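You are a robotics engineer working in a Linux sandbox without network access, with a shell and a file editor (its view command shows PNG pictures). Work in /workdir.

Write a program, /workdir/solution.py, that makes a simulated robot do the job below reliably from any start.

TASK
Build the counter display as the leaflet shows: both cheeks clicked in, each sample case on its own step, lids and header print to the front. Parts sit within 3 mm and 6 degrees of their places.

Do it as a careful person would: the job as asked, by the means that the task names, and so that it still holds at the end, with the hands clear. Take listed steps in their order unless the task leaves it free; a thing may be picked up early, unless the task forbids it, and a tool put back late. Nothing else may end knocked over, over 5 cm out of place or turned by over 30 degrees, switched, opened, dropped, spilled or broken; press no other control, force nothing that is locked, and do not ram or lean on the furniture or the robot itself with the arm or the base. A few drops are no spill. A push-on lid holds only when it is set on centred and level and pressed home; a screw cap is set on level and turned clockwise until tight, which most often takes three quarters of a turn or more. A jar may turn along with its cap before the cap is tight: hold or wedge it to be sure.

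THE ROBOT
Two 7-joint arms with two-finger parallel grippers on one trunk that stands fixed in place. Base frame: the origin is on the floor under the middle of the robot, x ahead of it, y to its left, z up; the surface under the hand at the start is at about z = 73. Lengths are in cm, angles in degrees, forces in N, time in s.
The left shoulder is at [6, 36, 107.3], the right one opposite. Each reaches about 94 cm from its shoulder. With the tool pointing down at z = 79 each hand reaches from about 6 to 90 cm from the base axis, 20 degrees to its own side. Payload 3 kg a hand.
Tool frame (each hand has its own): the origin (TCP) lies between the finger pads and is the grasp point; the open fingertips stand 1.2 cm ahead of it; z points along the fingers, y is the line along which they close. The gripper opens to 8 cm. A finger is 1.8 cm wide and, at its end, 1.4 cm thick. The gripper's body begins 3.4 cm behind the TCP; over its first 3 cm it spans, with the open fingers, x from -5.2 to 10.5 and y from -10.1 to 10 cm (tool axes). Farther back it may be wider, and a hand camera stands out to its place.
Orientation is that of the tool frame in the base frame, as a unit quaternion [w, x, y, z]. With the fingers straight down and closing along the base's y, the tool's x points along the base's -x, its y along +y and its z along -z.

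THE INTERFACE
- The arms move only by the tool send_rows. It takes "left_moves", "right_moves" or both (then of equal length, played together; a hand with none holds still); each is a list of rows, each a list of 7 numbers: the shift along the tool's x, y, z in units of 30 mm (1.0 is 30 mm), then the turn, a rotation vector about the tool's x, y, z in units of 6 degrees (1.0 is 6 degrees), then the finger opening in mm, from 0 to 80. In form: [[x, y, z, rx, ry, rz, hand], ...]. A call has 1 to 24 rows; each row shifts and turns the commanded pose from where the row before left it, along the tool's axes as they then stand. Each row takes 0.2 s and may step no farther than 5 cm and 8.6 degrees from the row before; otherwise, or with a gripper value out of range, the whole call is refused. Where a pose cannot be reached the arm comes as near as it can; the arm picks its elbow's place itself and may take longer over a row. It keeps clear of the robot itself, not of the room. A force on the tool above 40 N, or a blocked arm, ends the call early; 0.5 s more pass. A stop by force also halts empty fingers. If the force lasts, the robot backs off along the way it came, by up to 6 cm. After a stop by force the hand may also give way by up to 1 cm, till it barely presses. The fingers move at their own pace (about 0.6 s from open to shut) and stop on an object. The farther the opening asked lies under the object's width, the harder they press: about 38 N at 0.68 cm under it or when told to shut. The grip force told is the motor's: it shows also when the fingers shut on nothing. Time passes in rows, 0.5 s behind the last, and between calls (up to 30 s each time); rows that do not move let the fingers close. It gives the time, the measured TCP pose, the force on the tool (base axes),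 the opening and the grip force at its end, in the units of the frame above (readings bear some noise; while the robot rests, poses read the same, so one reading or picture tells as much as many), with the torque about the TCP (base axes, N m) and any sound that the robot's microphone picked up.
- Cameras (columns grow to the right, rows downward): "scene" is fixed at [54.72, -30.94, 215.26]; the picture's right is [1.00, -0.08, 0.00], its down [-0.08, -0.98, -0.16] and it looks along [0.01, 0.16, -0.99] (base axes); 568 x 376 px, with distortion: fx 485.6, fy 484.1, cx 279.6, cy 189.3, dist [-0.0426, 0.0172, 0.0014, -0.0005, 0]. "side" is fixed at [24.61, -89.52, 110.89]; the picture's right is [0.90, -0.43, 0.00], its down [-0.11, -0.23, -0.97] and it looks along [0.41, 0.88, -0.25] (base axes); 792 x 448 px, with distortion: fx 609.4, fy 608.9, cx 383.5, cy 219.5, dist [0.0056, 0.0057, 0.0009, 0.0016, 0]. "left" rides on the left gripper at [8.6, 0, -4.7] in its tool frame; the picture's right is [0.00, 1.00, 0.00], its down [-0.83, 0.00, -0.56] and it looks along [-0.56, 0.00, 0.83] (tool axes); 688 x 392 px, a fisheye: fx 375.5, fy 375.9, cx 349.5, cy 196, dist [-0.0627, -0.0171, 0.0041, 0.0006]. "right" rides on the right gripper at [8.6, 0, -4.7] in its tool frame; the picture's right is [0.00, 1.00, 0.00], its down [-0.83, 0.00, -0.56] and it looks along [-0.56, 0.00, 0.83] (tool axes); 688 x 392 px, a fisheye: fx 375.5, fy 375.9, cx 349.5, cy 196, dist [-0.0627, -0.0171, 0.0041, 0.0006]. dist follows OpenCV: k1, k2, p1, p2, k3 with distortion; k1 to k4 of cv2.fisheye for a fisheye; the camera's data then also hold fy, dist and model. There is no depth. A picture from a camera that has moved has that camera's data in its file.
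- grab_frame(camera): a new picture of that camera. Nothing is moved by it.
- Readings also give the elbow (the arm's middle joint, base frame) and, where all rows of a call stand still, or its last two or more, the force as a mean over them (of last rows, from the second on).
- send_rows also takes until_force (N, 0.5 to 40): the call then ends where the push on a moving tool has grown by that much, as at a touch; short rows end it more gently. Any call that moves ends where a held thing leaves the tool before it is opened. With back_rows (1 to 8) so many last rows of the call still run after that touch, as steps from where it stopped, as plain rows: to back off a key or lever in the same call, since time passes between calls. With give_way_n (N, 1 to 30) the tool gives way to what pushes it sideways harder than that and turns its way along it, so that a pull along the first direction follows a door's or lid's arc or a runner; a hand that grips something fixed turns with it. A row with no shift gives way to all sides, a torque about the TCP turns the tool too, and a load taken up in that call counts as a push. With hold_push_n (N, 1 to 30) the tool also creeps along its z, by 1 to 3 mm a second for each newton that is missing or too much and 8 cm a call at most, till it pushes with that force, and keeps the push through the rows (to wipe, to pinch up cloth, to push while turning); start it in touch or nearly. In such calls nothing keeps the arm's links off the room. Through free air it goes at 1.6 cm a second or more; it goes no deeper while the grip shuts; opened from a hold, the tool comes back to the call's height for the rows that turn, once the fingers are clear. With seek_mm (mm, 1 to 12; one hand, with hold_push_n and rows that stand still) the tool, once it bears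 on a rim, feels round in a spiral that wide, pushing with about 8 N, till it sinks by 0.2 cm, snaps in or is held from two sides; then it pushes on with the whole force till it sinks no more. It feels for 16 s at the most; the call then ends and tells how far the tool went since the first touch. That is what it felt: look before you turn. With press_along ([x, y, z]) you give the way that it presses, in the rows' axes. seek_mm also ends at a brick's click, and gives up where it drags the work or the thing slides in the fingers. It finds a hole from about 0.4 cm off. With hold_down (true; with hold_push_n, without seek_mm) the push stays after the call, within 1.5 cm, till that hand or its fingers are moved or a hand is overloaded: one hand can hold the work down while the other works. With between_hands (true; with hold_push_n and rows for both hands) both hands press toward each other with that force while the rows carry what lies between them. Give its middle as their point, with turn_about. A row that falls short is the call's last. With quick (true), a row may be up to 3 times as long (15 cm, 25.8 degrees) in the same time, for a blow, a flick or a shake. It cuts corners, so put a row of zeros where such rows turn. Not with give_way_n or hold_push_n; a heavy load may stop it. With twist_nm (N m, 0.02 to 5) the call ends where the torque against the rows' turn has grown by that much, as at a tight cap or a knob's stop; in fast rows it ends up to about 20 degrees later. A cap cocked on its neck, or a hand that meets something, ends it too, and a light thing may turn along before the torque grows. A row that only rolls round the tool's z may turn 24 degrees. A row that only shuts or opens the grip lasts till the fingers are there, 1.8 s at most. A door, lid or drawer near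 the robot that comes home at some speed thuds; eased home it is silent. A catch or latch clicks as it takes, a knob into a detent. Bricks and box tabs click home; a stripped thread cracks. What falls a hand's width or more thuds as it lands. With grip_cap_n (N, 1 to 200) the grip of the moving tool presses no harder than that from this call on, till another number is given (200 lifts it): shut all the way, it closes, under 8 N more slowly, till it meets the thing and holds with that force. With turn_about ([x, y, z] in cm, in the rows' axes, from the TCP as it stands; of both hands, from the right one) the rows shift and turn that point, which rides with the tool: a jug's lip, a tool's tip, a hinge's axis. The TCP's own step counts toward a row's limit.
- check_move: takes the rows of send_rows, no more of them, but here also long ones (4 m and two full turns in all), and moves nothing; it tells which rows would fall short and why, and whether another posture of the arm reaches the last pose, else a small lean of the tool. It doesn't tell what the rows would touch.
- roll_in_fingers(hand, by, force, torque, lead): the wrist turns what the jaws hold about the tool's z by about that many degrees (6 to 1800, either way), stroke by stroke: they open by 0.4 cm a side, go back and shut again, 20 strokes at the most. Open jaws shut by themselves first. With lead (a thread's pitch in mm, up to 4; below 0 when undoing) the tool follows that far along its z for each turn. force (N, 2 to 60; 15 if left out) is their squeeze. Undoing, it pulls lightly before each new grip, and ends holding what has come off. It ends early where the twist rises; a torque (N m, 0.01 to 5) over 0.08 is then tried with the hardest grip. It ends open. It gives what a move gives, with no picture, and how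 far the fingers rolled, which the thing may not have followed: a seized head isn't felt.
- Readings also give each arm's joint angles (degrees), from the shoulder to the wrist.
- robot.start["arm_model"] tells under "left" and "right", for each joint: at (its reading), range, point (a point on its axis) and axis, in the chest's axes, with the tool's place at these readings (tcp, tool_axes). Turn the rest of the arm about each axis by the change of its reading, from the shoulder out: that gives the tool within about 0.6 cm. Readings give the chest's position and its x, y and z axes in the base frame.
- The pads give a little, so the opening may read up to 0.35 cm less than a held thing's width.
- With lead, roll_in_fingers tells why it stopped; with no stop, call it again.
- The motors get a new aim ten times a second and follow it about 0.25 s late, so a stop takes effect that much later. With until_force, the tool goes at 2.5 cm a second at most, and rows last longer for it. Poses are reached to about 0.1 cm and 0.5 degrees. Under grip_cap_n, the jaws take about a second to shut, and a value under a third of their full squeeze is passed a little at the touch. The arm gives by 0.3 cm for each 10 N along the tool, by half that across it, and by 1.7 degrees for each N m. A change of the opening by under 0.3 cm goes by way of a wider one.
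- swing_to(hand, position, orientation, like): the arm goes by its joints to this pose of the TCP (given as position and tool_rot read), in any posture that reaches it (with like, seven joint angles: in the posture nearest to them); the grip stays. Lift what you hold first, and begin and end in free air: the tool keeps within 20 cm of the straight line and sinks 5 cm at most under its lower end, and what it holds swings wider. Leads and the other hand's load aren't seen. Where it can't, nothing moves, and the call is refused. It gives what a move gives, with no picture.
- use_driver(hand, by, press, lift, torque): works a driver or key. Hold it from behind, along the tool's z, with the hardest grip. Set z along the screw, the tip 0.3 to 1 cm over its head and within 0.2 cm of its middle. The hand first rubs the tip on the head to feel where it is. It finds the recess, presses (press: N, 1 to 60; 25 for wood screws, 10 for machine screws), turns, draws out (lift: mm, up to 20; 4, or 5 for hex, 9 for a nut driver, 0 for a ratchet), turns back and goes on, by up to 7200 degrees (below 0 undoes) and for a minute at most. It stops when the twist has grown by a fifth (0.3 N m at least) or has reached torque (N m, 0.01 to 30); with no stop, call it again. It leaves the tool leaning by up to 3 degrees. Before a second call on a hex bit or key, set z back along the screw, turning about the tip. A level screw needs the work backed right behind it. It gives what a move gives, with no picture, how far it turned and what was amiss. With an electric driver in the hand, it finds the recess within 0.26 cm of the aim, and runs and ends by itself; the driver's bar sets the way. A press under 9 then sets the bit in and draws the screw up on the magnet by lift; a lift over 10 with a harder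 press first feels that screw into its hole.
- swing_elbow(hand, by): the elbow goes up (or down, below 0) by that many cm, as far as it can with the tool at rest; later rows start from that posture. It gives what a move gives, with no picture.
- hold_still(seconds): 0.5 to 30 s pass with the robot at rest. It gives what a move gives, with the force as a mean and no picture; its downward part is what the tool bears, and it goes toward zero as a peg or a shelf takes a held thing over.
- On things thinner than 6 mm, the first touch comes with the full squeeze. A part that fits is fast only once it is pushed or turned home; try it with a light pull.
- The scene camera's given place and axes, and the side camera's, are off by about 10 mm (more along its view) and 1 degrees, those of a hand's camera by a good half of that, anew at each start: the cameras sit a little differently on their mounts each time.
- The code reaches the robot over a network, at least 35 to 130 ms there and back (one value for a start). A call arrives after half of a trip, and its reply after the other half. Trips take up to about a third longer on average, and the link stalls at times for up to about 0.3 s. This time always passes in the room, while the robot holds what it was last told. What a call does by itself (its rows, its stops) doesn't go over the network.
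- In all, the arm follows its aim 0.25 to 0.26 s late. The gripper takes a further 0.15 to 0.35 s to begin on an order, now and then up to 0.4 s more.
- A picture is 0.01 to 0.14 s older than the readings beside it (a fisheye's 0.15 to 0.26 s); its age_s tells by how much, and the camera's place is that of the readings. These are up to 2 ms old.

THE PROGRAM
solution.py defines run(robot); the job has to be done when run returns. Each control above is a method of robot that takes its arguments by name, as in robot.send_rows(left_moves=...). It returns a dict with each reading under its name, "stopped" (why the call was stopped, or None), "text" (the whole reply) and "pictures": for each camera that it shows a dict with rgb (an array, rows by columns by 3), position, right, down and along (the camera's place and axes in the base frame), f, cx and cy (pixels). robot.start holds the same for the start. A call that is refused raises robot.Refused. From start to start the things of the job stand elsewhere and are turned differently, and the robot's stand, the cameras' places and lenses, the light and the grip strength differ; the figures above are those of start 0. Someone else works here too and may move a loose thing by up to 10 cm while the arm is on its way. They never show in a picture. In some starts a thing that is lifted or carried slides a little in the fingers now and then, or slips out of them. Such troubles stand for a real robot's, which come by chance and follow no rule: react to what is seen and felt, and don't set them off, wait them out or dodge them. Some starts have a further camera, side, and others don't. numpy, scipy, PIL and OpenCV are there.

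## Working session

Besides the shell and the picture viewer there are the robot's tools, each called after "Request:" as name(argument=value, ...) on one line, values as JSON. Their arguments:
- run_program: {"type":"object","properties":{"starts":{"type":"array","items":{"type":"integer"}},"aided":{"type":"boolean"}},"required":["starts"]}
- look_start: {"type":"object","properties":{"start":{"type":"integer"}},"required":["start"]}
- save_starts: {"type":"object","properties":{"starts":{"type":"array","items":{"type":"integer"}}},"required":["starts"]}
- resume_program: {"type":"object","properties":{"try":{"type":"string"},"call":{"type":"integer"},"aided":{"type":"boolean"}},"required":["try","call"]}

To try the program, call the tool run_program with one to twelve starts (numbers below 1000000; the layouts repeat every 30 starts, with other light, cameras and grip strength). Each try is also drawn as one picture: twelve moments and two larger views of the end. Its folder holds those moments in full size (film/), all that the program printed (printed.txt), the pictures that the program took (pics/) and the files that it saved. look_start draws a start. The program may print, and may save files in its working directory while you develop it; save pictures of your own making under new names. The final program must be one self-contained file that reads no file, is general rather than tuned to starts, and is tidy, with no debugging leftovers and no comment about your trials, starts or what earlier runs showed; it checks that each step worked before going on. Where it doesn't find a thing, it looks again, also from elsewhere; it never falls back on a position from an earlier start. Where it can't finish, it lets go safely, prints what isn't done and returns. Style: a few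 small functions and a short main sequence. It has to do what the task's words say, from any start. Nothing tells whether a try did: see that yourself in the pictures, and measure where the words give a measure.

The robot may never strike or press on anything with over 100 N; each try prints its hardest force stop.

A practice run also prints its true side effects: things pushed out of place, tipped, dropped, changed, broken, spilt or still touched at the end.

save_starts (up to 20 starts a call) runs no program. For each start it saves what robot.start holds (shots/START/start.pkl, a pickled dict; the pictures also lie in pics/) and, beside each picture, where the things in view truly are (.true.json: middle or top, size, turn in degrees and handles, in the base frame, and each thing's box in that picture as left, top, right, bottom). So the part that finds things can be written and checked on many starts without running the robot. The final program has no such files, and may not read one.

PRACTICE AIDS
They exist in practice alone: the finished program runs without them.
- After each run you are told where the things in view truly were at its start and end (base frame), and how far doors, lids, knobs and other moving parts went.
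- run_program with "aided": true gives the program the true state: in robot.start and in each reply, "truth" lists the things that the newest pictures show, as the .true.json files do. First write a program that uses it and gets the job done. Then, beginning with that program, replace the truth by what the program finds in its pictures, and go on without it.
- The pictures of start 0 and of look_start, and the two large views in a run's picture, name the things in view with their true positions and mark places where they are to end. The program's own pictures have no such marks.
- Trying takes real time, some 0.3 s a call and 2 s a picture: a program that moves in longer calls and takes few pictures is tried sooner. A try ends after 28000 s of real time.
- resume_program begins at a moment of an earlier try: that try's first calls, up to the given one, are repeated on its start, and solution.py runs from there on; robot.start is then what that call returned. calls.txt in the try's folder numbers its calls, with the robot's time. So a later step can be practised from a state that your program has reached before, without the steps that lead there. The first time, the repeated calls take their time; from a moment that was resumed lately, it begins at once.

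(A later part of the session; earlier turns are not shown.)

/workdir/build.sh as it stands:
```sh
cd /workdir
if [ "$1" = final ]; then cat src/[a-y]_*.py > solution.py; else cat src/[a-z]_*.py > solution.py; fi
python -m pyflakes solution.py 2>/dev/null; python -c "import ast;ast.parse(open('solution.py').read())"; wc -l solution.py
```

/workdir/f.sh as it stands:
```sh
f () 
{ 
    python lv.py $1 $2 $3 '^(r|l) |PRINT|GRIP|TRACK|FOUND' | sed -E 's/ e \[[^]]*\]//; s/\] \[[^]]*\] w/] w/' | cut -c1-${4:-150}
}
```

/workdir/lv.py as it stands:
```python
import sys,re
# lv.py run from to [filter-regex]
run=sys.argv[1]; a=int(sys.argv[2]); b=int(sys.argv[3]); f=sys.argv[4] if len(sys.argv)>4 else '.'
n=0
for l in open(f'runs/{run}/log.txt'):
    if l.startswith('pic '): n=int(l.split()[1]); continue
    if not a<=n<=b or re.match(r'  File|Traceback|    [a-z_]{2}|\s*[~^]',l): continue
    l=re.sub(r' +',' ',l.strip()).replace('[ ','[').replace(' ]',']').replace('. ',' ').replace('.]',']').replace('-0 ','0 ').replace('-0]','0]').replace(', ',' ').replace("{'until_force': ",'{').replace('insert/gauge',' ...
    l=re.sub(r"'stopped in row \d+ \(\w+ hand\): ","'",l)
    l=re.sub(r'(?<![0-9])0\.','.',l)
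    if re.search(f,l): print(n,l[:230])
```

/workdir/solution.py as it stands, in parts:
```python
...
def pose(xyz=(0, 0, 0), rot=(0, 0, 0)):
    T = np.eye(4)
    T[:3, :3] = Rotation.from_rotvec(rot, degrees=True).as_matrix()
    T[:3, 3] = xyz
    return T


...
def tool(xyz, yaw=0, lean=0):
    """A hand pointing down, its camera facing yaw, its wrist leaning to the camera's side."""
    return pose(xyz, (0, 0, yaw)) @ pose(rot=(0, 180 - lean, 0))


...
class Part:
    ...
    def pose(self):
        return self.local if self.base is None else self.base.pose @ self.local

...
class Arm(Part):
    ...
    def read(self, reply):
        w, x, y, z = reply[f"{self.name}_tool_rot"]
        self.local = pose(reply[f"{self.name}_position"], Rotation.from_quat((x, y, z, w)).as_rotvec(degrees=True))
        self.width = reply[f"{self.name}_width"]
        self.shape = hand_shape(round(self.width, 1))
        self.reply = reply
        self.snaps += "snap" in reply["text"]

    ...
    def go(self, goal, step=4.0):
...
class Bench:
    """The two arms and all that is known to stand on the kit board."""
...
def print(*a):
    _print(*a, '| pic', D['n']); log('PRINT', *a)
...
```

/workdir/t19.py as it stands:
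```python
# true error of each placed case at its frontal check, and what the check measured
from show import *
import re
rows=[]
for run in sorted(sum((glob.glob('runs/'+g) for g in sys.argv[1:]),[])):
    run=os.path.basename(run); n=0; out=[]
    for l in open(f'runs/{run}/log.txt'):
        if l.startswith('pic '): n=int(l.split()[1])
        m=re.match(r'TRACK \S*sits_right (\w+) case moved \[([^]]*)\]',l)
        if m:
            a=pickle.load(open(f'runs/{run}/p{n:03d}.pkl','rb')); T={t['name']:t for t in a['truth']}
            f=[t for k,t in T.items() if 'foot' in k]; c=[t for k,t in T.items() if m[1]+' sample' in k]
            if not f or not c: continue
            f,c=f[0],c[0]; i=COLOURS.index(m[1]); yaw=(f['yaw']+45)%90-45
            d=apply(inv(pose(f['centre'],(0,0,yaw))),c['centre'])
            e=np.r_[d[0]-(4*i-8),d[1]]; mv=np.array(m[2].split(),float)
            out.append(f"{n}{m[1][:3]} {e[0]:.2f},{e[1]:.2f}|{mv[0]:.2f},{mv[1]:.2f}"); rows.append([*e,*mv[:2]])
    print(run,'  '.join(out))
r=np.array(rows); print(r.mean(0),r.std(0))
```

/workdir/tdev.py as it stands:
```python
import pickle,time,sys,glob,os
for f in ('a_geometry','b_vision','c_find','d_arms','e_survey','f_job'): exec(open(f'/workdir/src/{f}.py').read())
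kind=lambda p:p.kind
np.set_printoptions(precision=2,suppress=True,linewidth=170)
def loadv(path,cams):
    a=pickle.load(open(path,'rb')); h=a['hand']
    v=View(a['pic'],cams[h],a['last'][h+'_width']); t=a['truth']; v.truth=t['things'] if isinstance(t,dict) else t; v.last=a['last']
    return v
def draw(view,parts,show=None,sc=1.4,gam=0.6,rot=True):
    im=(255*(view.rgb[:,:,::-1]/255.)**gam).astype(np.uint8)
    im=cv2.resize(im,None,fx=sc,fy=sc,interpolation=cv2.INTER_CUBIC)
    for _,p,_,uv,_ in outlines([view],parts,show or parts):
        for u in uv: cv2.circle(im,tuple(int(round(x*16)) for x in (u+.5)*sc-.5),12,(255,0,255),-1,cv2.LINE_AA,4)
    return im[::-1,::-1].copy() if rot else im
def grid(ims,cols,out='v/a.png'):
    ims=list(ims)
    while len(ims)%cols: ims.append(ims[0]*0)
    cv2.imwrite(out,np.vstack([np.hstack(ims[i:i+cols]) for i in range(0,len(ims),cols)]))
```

```bash
cd /workdir; . ./f.sh; sed -i 's/sits_right/inspect/' t19.py; python t19.py '011*'; for s in 2 11 14; do f 011_start$s 60 200 | grep -E "TRACK (look_again/)?inspect \w+ case" | awk '{printf "%s ", $NF}'; python lv.py 011_start$s 60 200 contrast | awk '{printf "%.1f ", $NF}';echo; done; f 011_start2 107 111 | grep -v "pick"; grep -h "meet the" runs/01[01]*/log.txt | cut -c1-60 | awk '{print $1,$2}' | sort | uniq -c; grep -n "grab_frame" runs/011_start11/calls.txt | sed -n '111p'
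```

```text
011_start11 87bla 0.00,0.30|-0.08,0.11  92red -0.10,-0.10|-0.02,-0.06  97yel 0.00,-0.20|-0.02,-0.16  102gre 0.00,0.00|-0.00,-0.01  106gre 0.00,0.00|0.05,0.06  111blu 0.00,0.00|0.02,0.07
011_start12 
011_start14 59bla 0.10,0.00|0.13,0.01  64red 0.00,0.00|-0.03,-0.06  69yel 0.00,0.00|0.04,0.03  74gre -0.10,0.00|-0.01,-0.07  79blu -0.10,0.20|0.02,0.07
011_start2 86bla 0.00,-0.10|0.01,-0.01  91red 0.00,-0.10|-0.08,-0.11  96yel -0.10,-0.20|-0.14,-0.16  98yel 0.00,-0.10|-0.08,0.09  103gre -0.10,-0.10|-0.10,-0.16  110blu -0.10,-0.30|-0.18,-0.15  114blu -0.10,-0.30|-0.09,-0.15
011_start3 
011_start7 67bla 0.00,0.10|-0.10,-0.08  72red -0.10,0.00|-0.12,-0.12
[-0.04 -0.04 -0.04 -0.04] [0.06 0.14 0.07 0.09]
.65 .59 .72 .63 .63 .49 .82 4.0 1.6 4.4 3.7 5.3 2.2 4.4 4.9 2.8 4.0 1.6 1.9 10.4 
.54 .62 .57 .50 .77 .67 2.9 2.3 3.0 3.5 4.6 4.4 5.2 4.0 3.2 6.2 2.3 10.7 
.54 .58 .65 .57 7.2 5.5 4.4 4.1 5.3 4.1 3.6 2.3 9.9 
108 TRACK gauge foot moved [.01 -.05 0 0 0 -.1] err [-.02 -.1 0 -.52 0] sup .81
108 TRACK gauge blue case moved [0 .04 -1.93 -.72 -.01 -.01] err [.03 .01 .11 -.42 0] sup .80
108 r insert/set_down 1 [70.67 5.34 99.12] F [-.8 .5 -.3] w 2.44 t 919.1
108 r insert/set_down 1 [70.64 5.24 98.91] F [.2 -.4 1.0] w 2.44 t 919.9
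108 r insert/set_down 1 [70.7 5.26 98.52] F [-.3 .1 -1.5] w 2.44 t 920.7
108 r insert/set_down 24 {4} [70.71 5.21 91.88] F [-.7 .3 .1] w 2.44 t 926.4 ['touch']
108 r insert/set_down 1 [70.7 5.33 92.26] F [.5 1.2 -.1] w 2.44 t 927.2
108 r insert/set_down 3 {4} [70.7 5.36 91.9] F [.7 -.2 1.0] w 2.44 t 928.7 ['touch']
108 r 4 [70.65 5.32 91.89] F [-.6 -.2 .4] w 3.34 t 930.5
108 r 3 [70.69 5.29 97.25] F [-.5 -.1 -.5] w 3.34 t 931.7
109 l inspect 10 [44.62 42.07 109.87] F [-.4 .3 .4] w 8.0 t 935.6
109 r inspect 14 [64.82 5.35 100.53] F [-.1 .0 .5] w 7.97 t 939.0
110 TRACK inspect foot moved [.01 .06 0 0 0 .02] err [-.01 -.04 0 -.51 0] sup .72
110 TRACK inspect blue case moved [-.18 -.15 0 0 0 -1.51] err [-.09 .04 0 -1.01 0] sup .49
110 PRINT the blue case is not to be seen in its place
110 r look_again 14 [45.17 -41.96 109.56] F [-.5 .2 .2] w 7.97 t 946.3
110 l look_again 12 [50.8 -2.46 99.34] F [.0 -.7 -.1] w 8.0 t 949.4
111 l look_again 12 [45.21 41.96 109.68] F [1.3 -.5 .2] w 8.0 t 953.9
111 r look_again 15 [50.69 13.78 99.34] F [-.4 .2 .0] w 7.97 t 958.3
     16 l insert/gauge
      2 l inspect
      2 l sits_right
      4 r insert/gauge
      2 r inspect
      4 r sits_right
572:572 908.3 s grab_frame
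```

```bash
cd /workdir; python show.py 011_start2 2 1.0 109 110 011_start7:79p 011_start3:26p
```

```text
(no output)
```

View /workdir/v/a.png

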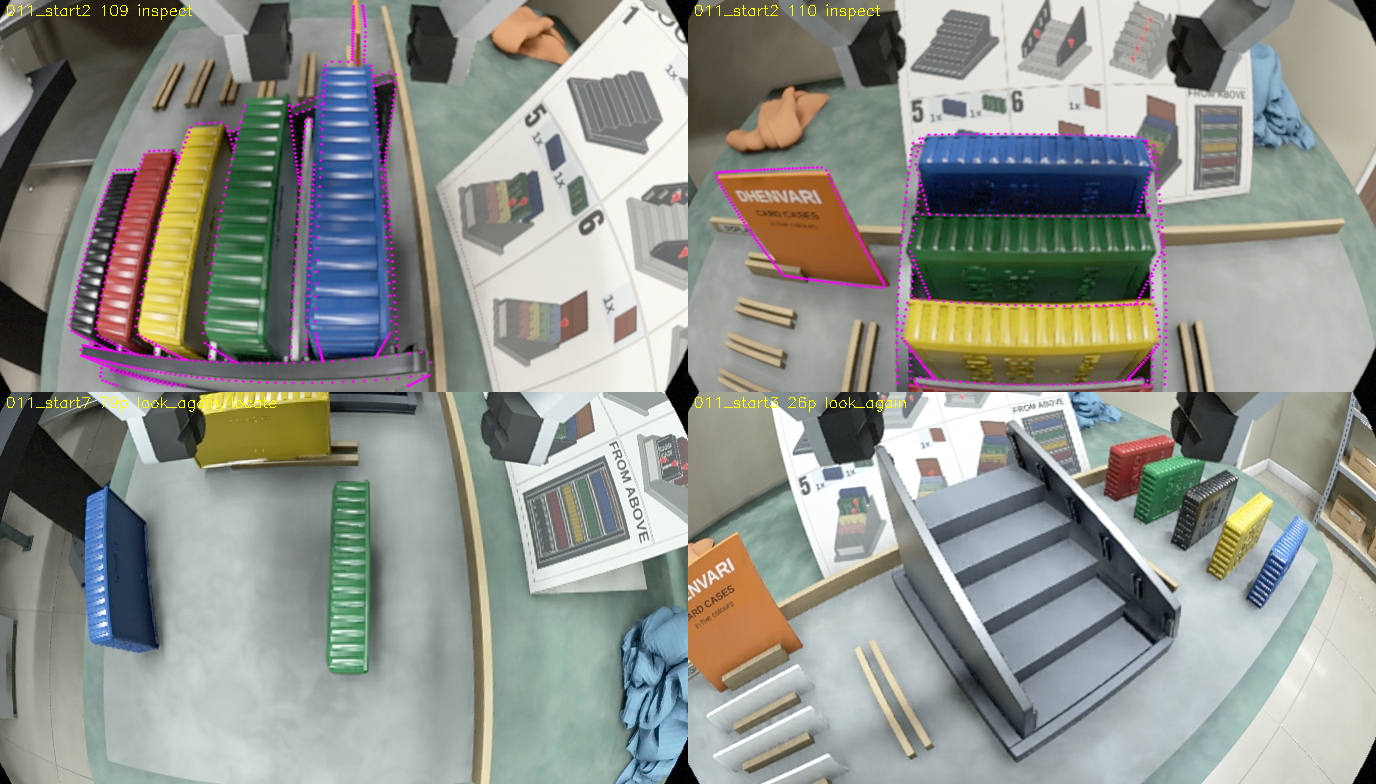

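```bash
cd /workdir; cat src/[a-y]_*.py > solution.py; cat >> solution.py <<'E'

def run(robot):
    b = Bench(robot); a = b.arms[1]
    def st(tag): print(tag, a.reply['t'], a.pose[:3,3].round(2), [round(x) for x in a.reply['left_joint angles']], a.reply['left_elbow'], a.reply['stopped'], [l for l in a.reply['text'].split('\n') if not l.startswith(('left_','right_','chest','t:'))])
    a.read(robot.hold_still(seconds=0.5)); a.aim = a.pose; st('start')
    for i in range(2):
        try:
            a.read(robot.swing_elbow(hand='left', by=30)); st('swung')
        except robot.Refused as e: print('refused', e)
    a.aim = a.pose
    a.go(tool((65.8,21.1,104),0,0)); st('a')
    a.go(tool((72.3,20.3,108),-90,0)); st('b')
    a.go(tool((72.6,0.6,108.4),-90,0)); st('c')
    a.go(tool((51,-7.5,104),35,10)); st('d')
    a.go(tool((45,42,110),0,0)); st('park')
    a.read(robot.swing_elbow(hand='left', by=30)); st('swung')
E
```

```text
(no output)
```

Request:
resume_program(try="011_start11", call=572)

```text
start 11: the program crashed; ended at 898 s after 4 calls; force stops 1, the hardest at 40 N; side effects: none; picture: runs/012_start11/film.png
truly, at the start (base frame, cm): display lip middle [48.3, 28.0, 76.1], turned -90.0 degrees; display lip middle [52.9, 28.0, 76.1], turned -90.0 degrees; display lip middle [57.5, 28.0, 76.1], turned -90.0 degrees; display lip middle [62.1, 28.0, 76.1], turned -90.0 degrees; display lip middle [66.7, 28.0, 76.1], turned -90.0 degrees; black sample case middle [60.5, -27.5, 78.2], turned -88.0 degrees; red sample case middle [72.7, -27.8, 78.2], turned -92.0 degrees; yellow sample case middle [54.4, -27.2, 78.2], turned -88.0 degrees; green sample case middle [66.6, -27.4, 78.2], turned -92.0 degrees; blue sample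 case middle [48.3, -27.9, 78.2], turned -88.0 degrees; header card middle [72.1, 28.0, 81.8], turned -90.0 degrees; left cheek middle [61.8, 14.8, 82.0], turned -90.0 degrees; right cheek middle [61.8, -13.8, 82.0], turned -90.0 degrees; stepped display foot middle [62.8, 0.5, 79.1], turned -90.0 degrees; display kit board middle [60.8, 0.5, 74.8], turned -90.0 degrees
truly, at the end (base frame, cm): display lip middle [56.7, 0.7, 79.9], turned -90.0 degrees; display lip middle [60.7, 0.6, 81.9], turned -90.0 degrees; display lip middle [64.6, 0.6, 83.9], turned -90.0 degrees; display lip middle [67.7, 0.6, 85.3], turned -124.0 degrees; display lip middle [52.7, 0.7, 77.9], turned -90.0 degrees; black sample case middle [60.9, -27.5, 78.2], turned -89.0 degrees; red sample case middle [72.7, -27.8, 78.2], turned -92.0 degrees; yellow sample case middle [54.4, -27.2, 78.2], turned -88.0 degrees; green sample case middle [66.6, -27.4, 78.2], turned -92.0 degrees; blue sample case middle [48.6, -27.9, 78.2], turned -90.0 degrees; header card middle [72.3, 20.4, 81.8], turned -90.0 degrees; left cheek middle [62.7, 7.4, 82.6], turned -90.0 degrees; right cheek middle [62.7, -6.2, 82.6], turned -90.0 degrees; stepped display foot middle [62.7, 0.6, 79.1], turned -90.0 degrees; display kit board middle [60.8, 0.5, 74.8], turned -90.0 degrees; leaflet middle [92.5, 5.0, 86.3], turned -83.0 degrees
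start 892.3 [ 44.31  43.49 107.71] [66, -70, -60, 141, -51, 89, 32] [0.72, 64.7, 122.12] None []
swung 894.5 [ 44.31  43.44 107.72] [8, -30, -20, 146, -6, 62, -6] [-1.93, 39.93, 138.36] None ['left hand out of reach, approached as far as the arm can: row 1']
swung 895.3 [ 44.31  43.49 107.71] [9, -30, -20, 146, -6, 62, -6] [-2.35, 40.39, 138.52] None ['left hand out of reach, approached as far as the arm can: row 1']
Traceback (most recent call last):
  File "solution.py", line 1137, in run
    a.go(tool((65.8,21.1,104),0,0)); st('a')
    ~~~~^^^^^^^^^^^^^^^^^^^^^^^^^^^
  File "solution.py", line 562, in go
    raise Trouble(f"the {self.name} hand was stopped: {stopped}")
<run_path>.Trouble: the left hand was stopped: stopped in row 8 (left hand): the force on the tool passed its limit at 40 N (the readings are from after the stop) (hand on the other arm); the commanded pose is now the measured one
```

```bash
cd /workdir && sh build.sh && wc -l src/*.py solution.py && cat src/a_geometry.py src/b_vision.py
```

```text
1220 solution.py
   216 src/a_geometry.py
   213 src/b_vision.py
    73 src/c_find.py
   147 src/d_arms.py
   167 src/e_survey.py
   310 src/f_job.py
    94 src/z_dev.py
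  1220 solution.py
  2440 total
"""Builds the counter display: two cheeks, five lips, five sample cases, the header card.

Lengths are in cm, angles in degrees, poses are 4x4 matrices.  Every part has its origin in the
middle of its bottom face, z up and x through its thickness; the foot's x points to the back of the
display.  Parts are found by fitting their outlines to the pictures of the hand cameras.  One hand
carries a part, and the other hand's camera checks how it lies in the fingers before it goes in.
"""
import collections
import contextlib
import functools
import itertools
import math

import cv2
import numpy as np
from numpy.linalg import inv, norm
from scipy.optimize import least_squares
from scipy.spatial.transform import Rotation


BOARD = 74.2               # height of the kit board on the table
PARK = (45, 42, 110)       # where the left hand is out of the way; the right one opposite


class Trouble(Exception):
    """A step did not work."""


class OutOfReach(Trouble):
    """An arm fell short of a pose."""


# ---------------------------------------------------------------- poses

def pose(xyz=(0, 0, 0), rot=(0, 0, 0)):
    T = np.eye(4)
    T[:3, :3] = Rotation.from_rotvec(rot, degrees=True).as_matrix()
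    T[:3, 3] = xyz
    return T


def six(T):
    """Shift and rotation vector of a pose."""
    return np.r_[T[:3, 3], Rotation.from_matrix(T[:3, :3]).as_rotvec(degrees=True)]


def apply(T, points):
    return np.asarray(points) @ T[:3, :3].T + T[:3, 3]


def up(T, height):
    return pose((0, 0, height)) @ T


def turn(yaw):
    return pose(rot=(0, 0, yaw))


def heading(T):
    return math.degrees(math.atan2(-T[0, 1], T[1, 1]))


def upright(T):
    return pose(T[:3, 3], (0, 0, heading(T)))


def tool(xyz, yaw=0, lean=0):
    """A hand pointing down, its camera facing yaw, its wrist leaning to the camera's side."""
    return pose(xyz, (0, 0, yaw)) @ pose(rot=(0, 180 - lean, 0))


def steps(A, B, length, angle=7.5):
    """Poses from A (left out) to B; the heading turns without passing 180 degrees."""
    yaw = heading(B) - heading(A)
    rest = six(inv(A) @ turn(-yaw) @ B)[3:]
    shift = B[:3, 3] - A[:3, 3]
    count = max(1, math.ceil(norm(shift) / length), math.ceil((abs(yaw) + norm(rest)) / angle))
    return [pose(A[:3, 3] + shift * s, (0, 0, yaw * s)) @ pose(-A[:3, 3]) @ A @ pose(rot=rest * s)
            for s in np.arange(1, count + 1) / count]


# ---------------------------------------------------------------- shapes

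def prism(profile, x0, x1):
    """Bounding planes of a convex, counter-clockwise (y, z) profile drawn out along x."""
    a = np.array(profile, float)
    side = np.roll(a, -1, 0) - a
    ny, nz = (np.c_[side[:, 1], -side[:, 0]] / norm(side, axis=1)[:, None]).T
    return np.vstack([np.c_[0 * ny, ny, nz, ny * a[:, 0] + nz * a[:, 1]],
                      [1, 0, 0, max(x0, x1)], [-1, 0, 0, -min(x0, x1)]])


def rims(profile, x0, x1):
    """The edges of such a prism."""
    edges = []
    for a, b in zip(profile, profile[1:] + profile[:1]):
        edges += [((x0, *a), (x1, *a))] + [((x, *a), (x, *b)) for x in (x0, x1)]
    return edges


def rectangle(y0, y1, z0, z1):
    return [(min(y0, y1), z0), (max(y0, y1), z0), (max(y0, y1), z1), (min(y0, y1), z1)]


def box(x0, x1, *rest):
    return prism(rectangle(*rest), x0, x1)


class Shape:
    """Convex solids, and points with directions along the edges that show in pictures."""

    def __init__(self, solids, edges, gap=0.4, creased=False):
        self.solids, self.creased = np.array(solids), creased
        points, ways = [], []
        for a, b in np.array(edges, float):
            length = norm(b - a)
            marks = np.linspace(0.3, length - 0.3, int((length - 0.6) / gap) + 2) if length > 0.9 else [length / 2]
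            points += [a + (b - a) * m / length for m in marks]
            ways += [(b - a) / length] * len(marks)
        self.points, self.ways = np.array(points), np.array(ways)
        low, high = np.min(edges, (0, 1)), np.max(edges, (0, 1))
        self.middle, self.size = (low + high) / 2, high - low

    def showing(self, eye):
        """Which edge points stand out, seen from the eye: the silhouette, or all that face the eye."""
        shown = ~hidden(eye, self.points, self.solids)
        return shown if self.creased else shown & ~hidden(2 * self.points - eye, self.points, self.solids)


def boxes(*sizes, gap=0.4):
    edges = [edge for size in sizes for edge in rims(rectangle(*size[2:]), *size[:2])]
    return Shape([box(*size) for size in sizes], edges, gap)


def cheek_shape(side):
    """A cheek, its y toward the front of the display; the lips' rails are on its inner face."""
    rails = [box(-side * 0.4, -side * 0.8, y - 0.5, y + 0.5, 6.3 - y / 2, 9.3 - y / 2) for y in range(10, -10, -4)]
    rails.append(box(-side * 0.4, -side * 0.8, -10.5, -9.5, 9.3, 14.8))
    profile = [(-10.63, 0), (10.63, 0), (10.63, 5.57), (-10.63, 15.8)]
    return Shape([prism(profile, -0.4, 0.4), *rails], rims(profile, -0.4, 0.4), creased=True)


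def case_shape():
    """A case without its low, bevelled lid, whose frame would be taken for the bottom edge."""
    profile = rectangle(-6.17, 6.17, 0, 7.93)
    return Shape([prism(profile, -0.95, 1.2)], [(a, b) for a, b in rims(profile, -0.95, 1.2) if a[2] or b[2]])


def foot_shape():
    xs, zs = (-10.6, -6.6, -2.6, 1.4, 5.4, 10.6), (1.8, 3.8, 5.8, 7.8, 9.8)
    solids = [box(-11.6, 11.6, -8.8, 8.8, 0, 0.6)] + [box(x, 10.6, -6.55, 6.55, 0, z) for x, z in zip(xs, zs)]
    edges = [((x, -6.55, z), (x, 6.55, z)) for i, z in enumerate(zs) for x in xs[i:i + 2]][1:]
    for s in (1, -1):
        solids += [box(-11.6, 11.6, s * 7.65, s * 8.8, 0, 1.8), box(s * 10.78, s * 11.6, -8.8, 8.8, 0, 1.8)]
        edges += [((s * 11.58, -8.8, 1.8), (s * 11.58, 8.8, 1.8)), ((-11.6, s * 8.8, 1.8), (11.6, s * 8.8, 1.8)),
                  ((-10.78, s * 7.65, 1.8), (10.78, s * 7.65, 1.8))]
        edges += [((xs[i], s * 6.55, z), (xs[i + 1], s * 6.55, z)) for i, z in enumerate(zs)]
        edges += [((x, s * 6.55, z - 2), (x, s * 6.55, z)) for x, z in zip(xs[1:], zs[1:])]
    return Shape(solids, edges, creased=True)


@functools.lru_cache(None)
def hand_shape(width):
    """Body, rear block, camera, wrist and fingers in the tool frame."""
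    fingers = [size for w, s in ((width / 2, 1), (-width / 2, -1))
               for size in ((-0.9, 0.9, w, w + s * 1.45, -1.1, 1.2), (-1.1, 1.1, w, w + s * 2.6, -3.4, -1.1))]
    return boxes((-1.9, 1.9, -10.2, 10.2, -10.8, -3.4), (-5.2, -1.9, -1.7, 1.7, -8, -4.4),
                 (1.9, 10.8, -1.5, 1.5, -8, -4.9), (-4.4, 4.4, -4.4, 4.4, -26, -10.8), *fingers, gap=1.2)


FOOT = foot_shape()
LIP = boxes((-0.15, 0.15, -6.55, 6.55, 0, 3.8))
CASE = case_shape()
HEADER = boxes((-0.15, 0.15, -6.55, 6.55, 0, 15.2))


class Part:
    """A thing with a pose of its own, or one given relative to the hand or part that holds it."""

    def __init__(self, name, shape, local=None, place=None):
        self.name, self.shape, self.local, self.kind = name, shape, local, name.split()[-1]
        self.place, self.origin = place, None          # where it belongs on the foot; where it last stood
        self.base, self.camera, self.clicked = None, None, False

    @property
    def pose(self):
        return self.local if self.base is None else self.base.pose @ self.local

    def put(self, T, base=None):
        self.base, self.local = base, T if base is None else inv(base.pose) @ T


def hidden(eye, points, solids):
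    """Which points lie behind one of the solids, seen from the eye."""
    way = eye - points
    start = points + way * (0.06 / norm(way, axis=1))[:, None]
    room = solids[:, :, 3:] - 0.002 - solids[:, :, :3] @ start.T
    rate = solids[:, :, :3] @ way.T
    t = room / np.where(abs(rate) < 1e-9, 1e-9, rate)
    return (np.where(rate <= -1e-9, t, 0).max(1).clip(0) < np.where(rate > -1e-9, t, 1).min(1).clip(None, 1)).any(0)


def outside(points, solids):
    """About how far each point lies outside the solids; below 0 inside."""
    return (solids[:, :, :3] @ points.T - solids[:, :, 3:]).max(1).min(0)


def clearance(shape, T, parts):
    """About how near a shape at that pose comes to the parts."""
    nearest = 5.0
    for part in parts:
        M, other = inv(part.pose) @ T, part.shape
        if norm(apply(M, shape.middle) - other.middle) < (norm(shape.size) + norm(other.size)) / 2 + nearest:
            nearest = min(nearest, outside(apply(M, shape.points), other.solids).min(),
                          outside(apply(inv(M), other.points), shape.solids).min())
    return nearest


# ---------------------------------------------------------------- pictures

MOUNT = pose((8.6, 0, -4.7), (0, -34.2, 0)) @ pose(rot=(0, 0, 90))     # hand camera in the tool frame


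class Camera:
    """How a hand camera really sits, relative to the place that it reports."""

    def __init__(self):
        self.local = np.eye(4)


class View:
    """A picture of a hand camera."""

    def __init__(self, picture, camera, width):
        self.lens, self.camera = picture, camera
        self.rgb = picture["rgb"].astype(np.float32)
        axes = np.array([picture["right"], picture["down"], picture["along"]]).T
        self.reported = pose(picture["position"], Rotation.from_matrix(axes).as_rotvec(degrees=True))
        self.tool = self.reported @ inv(MOUNT)
        self.fingers = np.array([box(-x, x, s * (width / 2 - 0.15), s * (width / 2 + y), z0, z1) for s in (1, -1)
                                 for x, y, z0, z1 in ((1.2, 1.7, -1.3, 1.5), (1.4, 2.9, -5, -0.5))])

    @property
    def pose(self):
        return self.reported @ self.camera.local

    def pixels(self, points):
        """Pixel places of points given in the camera's frame."""
        lens, k = self.lens, self.lens["dist"]
        r = np.hypot(points[..., 0], points[..., 1]) + 1e-9
        a = np.minimum(np.arctan2(r, points[..., 2]), 1.5)
        a2 = a * a
        scale = a * (1 + a2 * (k[0] + a2 * (k[1] + a2 * (k[2] + a2 * k[3])))) / r
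        return np.stack([lens["f"] * points[..., 0] * scale + lens["cx"],
                         lens["fy"] * points[..., 1] * scale + lens["cy"]], -1)

    def project(self, points):
        return self.pixels(apply(inv(self.pose), points))

    def shows(self, uv):
        height, width = self.rgb.shape[:2]
        u, v = uv[..., 0], uv[..., 1]
        return ((u > 5) & (u < width - 6) & (v > 5) & (v < height - 6)
                & (np.hypot(u - self.lens["cx"], v - self.lens["cy"]) < 0.92 * self.lens["f"]))

    def sees(self, points, parts):
        """Which of these points are in the picture and not behind the fingers or the parts."""
        seen = self.shows(self.project(points))
        for T, solids in [(self.tool, self.fingers)] + [(p.pose, p.shape.solids) for p in parts if p.camera is not self.camera]:
            back = inv(T)
            seen[seen] = ~hidden(apply(back, self.pose[:3, 3]), apply(back, points[seen]), solids)
        return seen

    def edges(self, part, parts):
        """The visible edge points of a part, and points a little way along the edges, in its own frame."""
        shape, T = part.shape, part.pose
        seen = self.sees(apply(T, shape.points), parts) & shape.showing(apply(inv(T), self.pose[:3, 3]))
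        return np.array([shape.points[seen], shape.points[seen] + 0.02 * shape.ways[seen]])


def pieces(parts, part):
    """A part and what it bears."""
    return [part] + [other for other in parts if other.base is part]


def outlines(views, parts, chosen):
    """For each view and chosen part that it shows: own edge points, their pixels, normals in the picture."""
    for view, part in itertools.product(views, chosen):
        points = view.edges(part, parts)
        uv, farther = view.project(apply(part.pose, points))
        length = norm(farther - uv, axis=1)
        keep = length > 0.04
        if keep.any():
            yield view, part, points[0, keep], uv[keep], (farther - uv)[keep, ::-1] * (-1, 1) / length[keep, None]


def sample(image, uv):
    grid = uv.reshape(len(uv), -1, 2).astype(np.float32)
    values = cv2.remap(image, grid[..., 0], grid[..., 1], cv2.INTER_CUBIC, borderMode=cv2.BORDER_REPLICATE)
    return values.reshape(uv.shape[:-1] + image.shape[2:])


def edge_profiles(view, uv, normals, reach):
    """Edge strength across each outline point, and the offsets at which it is taken."""
    across = np.arange(-reach - 1.5, reach + 1.6, 0.5)
    along = normals[:, ::-1] * (1, -1)
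    grid = (uv[:, None, None] + across[:, None, None] * normals[:, None, None]
            + np.arange(-3, 4)[:, None] * along[:, None, None])
    colour = sample(view.rgb, grid).mean(2)
    return norm(colour[:, 4:] - colour[:, :-4], axis=2) / 12 ** 0.5, across[2:-2]


def nearest_edges(view, uv, normals, reach):
    """For each outline point the offset of the likeliest edge, and a weight (0 for none)."""
    strength, offsets = edge_profiles(view, uv, normals, reach)
    a, b, c, offsets = strength[:, :-2], strength[:, 1:-1], strength[:, 2:], offsets[1:-1]
    score = np.where((b >= a) & (b > c) & (b > 1.5), np.minimum(b, 12) ** 0.5 * np.exp(-(offsets / reach) ** 2), 0)
    best = np.arange(len(uv)), score.argmax(1)
    a, b, c = a[best], b[best], c[best]
    found = score[best] > 0
    return (found * (offsets[best[1]] + 0.25 * (a - c) / np.minimum(a - 2 * b + c, -1e-6)),
            found * np.minimum(b / 6, 1))


def match_edges(views, parts, free, reach):
    """Pairs the outline points of the parts that depend on a free pose with edges in the views."""
    matches = []
    for view, part, points, uv, normals in outlines(views, parts, [p for p in parts if p in free or p.base in free]):
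        offsets, weights = nearest_edges(view, uv, normals, reach)
        matches.append((view, part, points, uv + offsets[:, None] * normals, normals, weights))
    return matches


def fit(views, parts, free, reaches=(6, 4, 2.5, 2)):
    """Moves the free parts and cameras, each with six sigmas of its own, onto the pictures' edges."""
    columns = {thing: slice(6 * i, 6 * i + 6) for i, thing in enumerate(free)}
    first = {thing: thing.local for thing in free}
    prior = np.concatenate([np.array(sigmas, float) for sigmas in free.values()]) ** -2.0
    change = np.zeros(len(prior))

    def slopes(points, gradient):
        return np.c_[gradient, np.radians(np.cross(points, gradient))]

    for reach in reaches:
        matches = match_edges(views, parts, free, reach)
        for _ in range(4):
            normal, pull = np.diag(prior), prior * change
            for view, part, points, targets, normals, weights in matches:
                M = inv(view.pose) @ part.pose
                seen = apply(M, points)
                across = ((view.pixels(seen + np.eye(4, 3)[:, None] * 1e-3) - targets) * normals).sum(2)
                miss, gradient = across[3], (across[:3] - across[3]).T / 1e-3
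                J = np.zeros((len(points), len(prior)))
                if view.camera in free:
                    J[:, columns[view.camera]] = -slopes(seen, gradient)
                if part in free:
                    J[:, columns[part]] = slopes(points, gradient @ M[:3, :3])
                if part.base in free:
                    J[:, columns[part.base]] = slopes(apply(part.local, points), gradient @ (M @ inv(part.local))[:3, :3])
                weighted = J.T * weights / (1 + (4 * miss / reach) ** 2) / 4
                normal += weighted @ J
                pull += weighted @ miss
            change -= np.linalg.solve(normal, pull)
            for thing, column in columns.items():
                thing.local = first[thing] @ pose(change[column][:3], change[column][3:])


def support(views, parts, part):
    """The share of the visible outline of a part, and of what it bears, that lies on edges in the pictures."""
    hits = [np.zeros(10)]
    for view, _, _, uv, normals in outlines(views, parts, pieces(parts, part)):
        offsets, weights = nearest_edges(view, uv, normals, 2)
        hits.append((abs(offsets) < 1.3) * np.minimum(2 * weights, 1))
    return float(np.concatenate(hits).mean())


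def edge_maps(view, slack):
    """For eight directions, how clear an edge lies within slack pixels of each pixel."""
    smooth = cv2.GaussianBlur(np.sqrt(view.rgb + 5), (0, 0), 1)
    gx, gy = (cv2.Sobel(smooth, cv2.CV_32F, *d) / 8 for d in ((1, 0), (0, 1)))
    maps = []
    for angle in np.arange(8) * np.pi / 8:
        c, s = math.cos(angle), math.sin(angle)
        edge = (norm(gx * c + gy * s, axis=2) - 1.5 * norm(gx * s - gy * c, axis=2)).clip(0, 0.3) / 0.3
        edge = cv2.GaussianBlur(cv2.dilate(edge, np.ones((slack, slack))), (0, 0), 0.3 * slack + 0.5)
        maps.append(edge - 0.7 * cv2.blur(edge, (8 * slack + 9,) * 2))
    return np.array(maps)


def search(views, parts, part, spans, steps, slack):
    """Puts a part at that pose on a grid around its present one whose outline is best seen."""
    axes = [np.arange(-(span // step), span // step + 1) * step if span else [0] for span, step in zip(spans, steps)]
    shifts = np.array(list(itertools.product(*axes[:3])), float)
    turns = [pose(part.shape.middle, rot) @ pose(-part.shape.middle) for rot in itertools.product(*axes[3:])]
    scores = np.zeros((len(turns), len(shifts)))
    for view in views:
        maps, M = edge_maps(view, slack), inv(view.pose) @ part.pose
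        edges = np.hstack([apply(inv(part.pose) @ piece.pose, view.edges(piece, parts)) for piece in pieces(parts, part)])
        edges = edges[:, ::edges.shape[1] // 150 + 1]
        for score, T in zip(scores, turns):
            points, farther = apply(M @ T, edges)
            along = view.pixels(farther) - view.pixels(points)
            direction = np.rint(np.arctan2(along[:, 0], -along[:, 1]) * 8 / np.pi).astype(int) % 8
            uv = view.pixels((points + (shifts @ M[:3, :3].T)[:, None]).astype(np.float32))
            shown = view.shows(uv)
            u, v = np.moveaxis(np.rint(uv * shown[..., None]).astype(int), -1, 0)
            score += (maps[direction, v, u] * shown).sum(1)
    best_turn, best_shift = np.unravel_index(scores.argmax(), scores.shape)
    part.local = part.local @ pose(shifts[best_shift]) @ turns[best_turn]


def sharpness(views, parts, part):
    """How strong the edges right under a part's outline are, from 0 to 1."""
    strengths = [edge_profiles(view, uv, normals, 0.5)[0].max(1)
                 for view, _, _, uv, normals in outlines(views, parts, pieces(parts, part))]
    return np.sqrt(np.concatenate([np.zeros(10), *strengths]).clip(0, 25) / 25).mean()


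def track(views, parts, part, sigmas, spans, steps, slack=1):
    """Fits a part where it is believed to be, unless a search finds a better pose.  Returns the support."""
    believed = part.local
    fit(views, parts, {part: sigmas}, (4, 3, 2))
    near, to_beat = part.local, sharpness(views, parts, part) + 0.015
    part.local = believed
    search(views, parts, part, spans, steps, slack)
    fit(views, parts, {part: sigmas}, (3, 2, 2))
    if sharpness(views, parts, part) < to_beat:
        part.local = near
    return support(views, parts, part)
```

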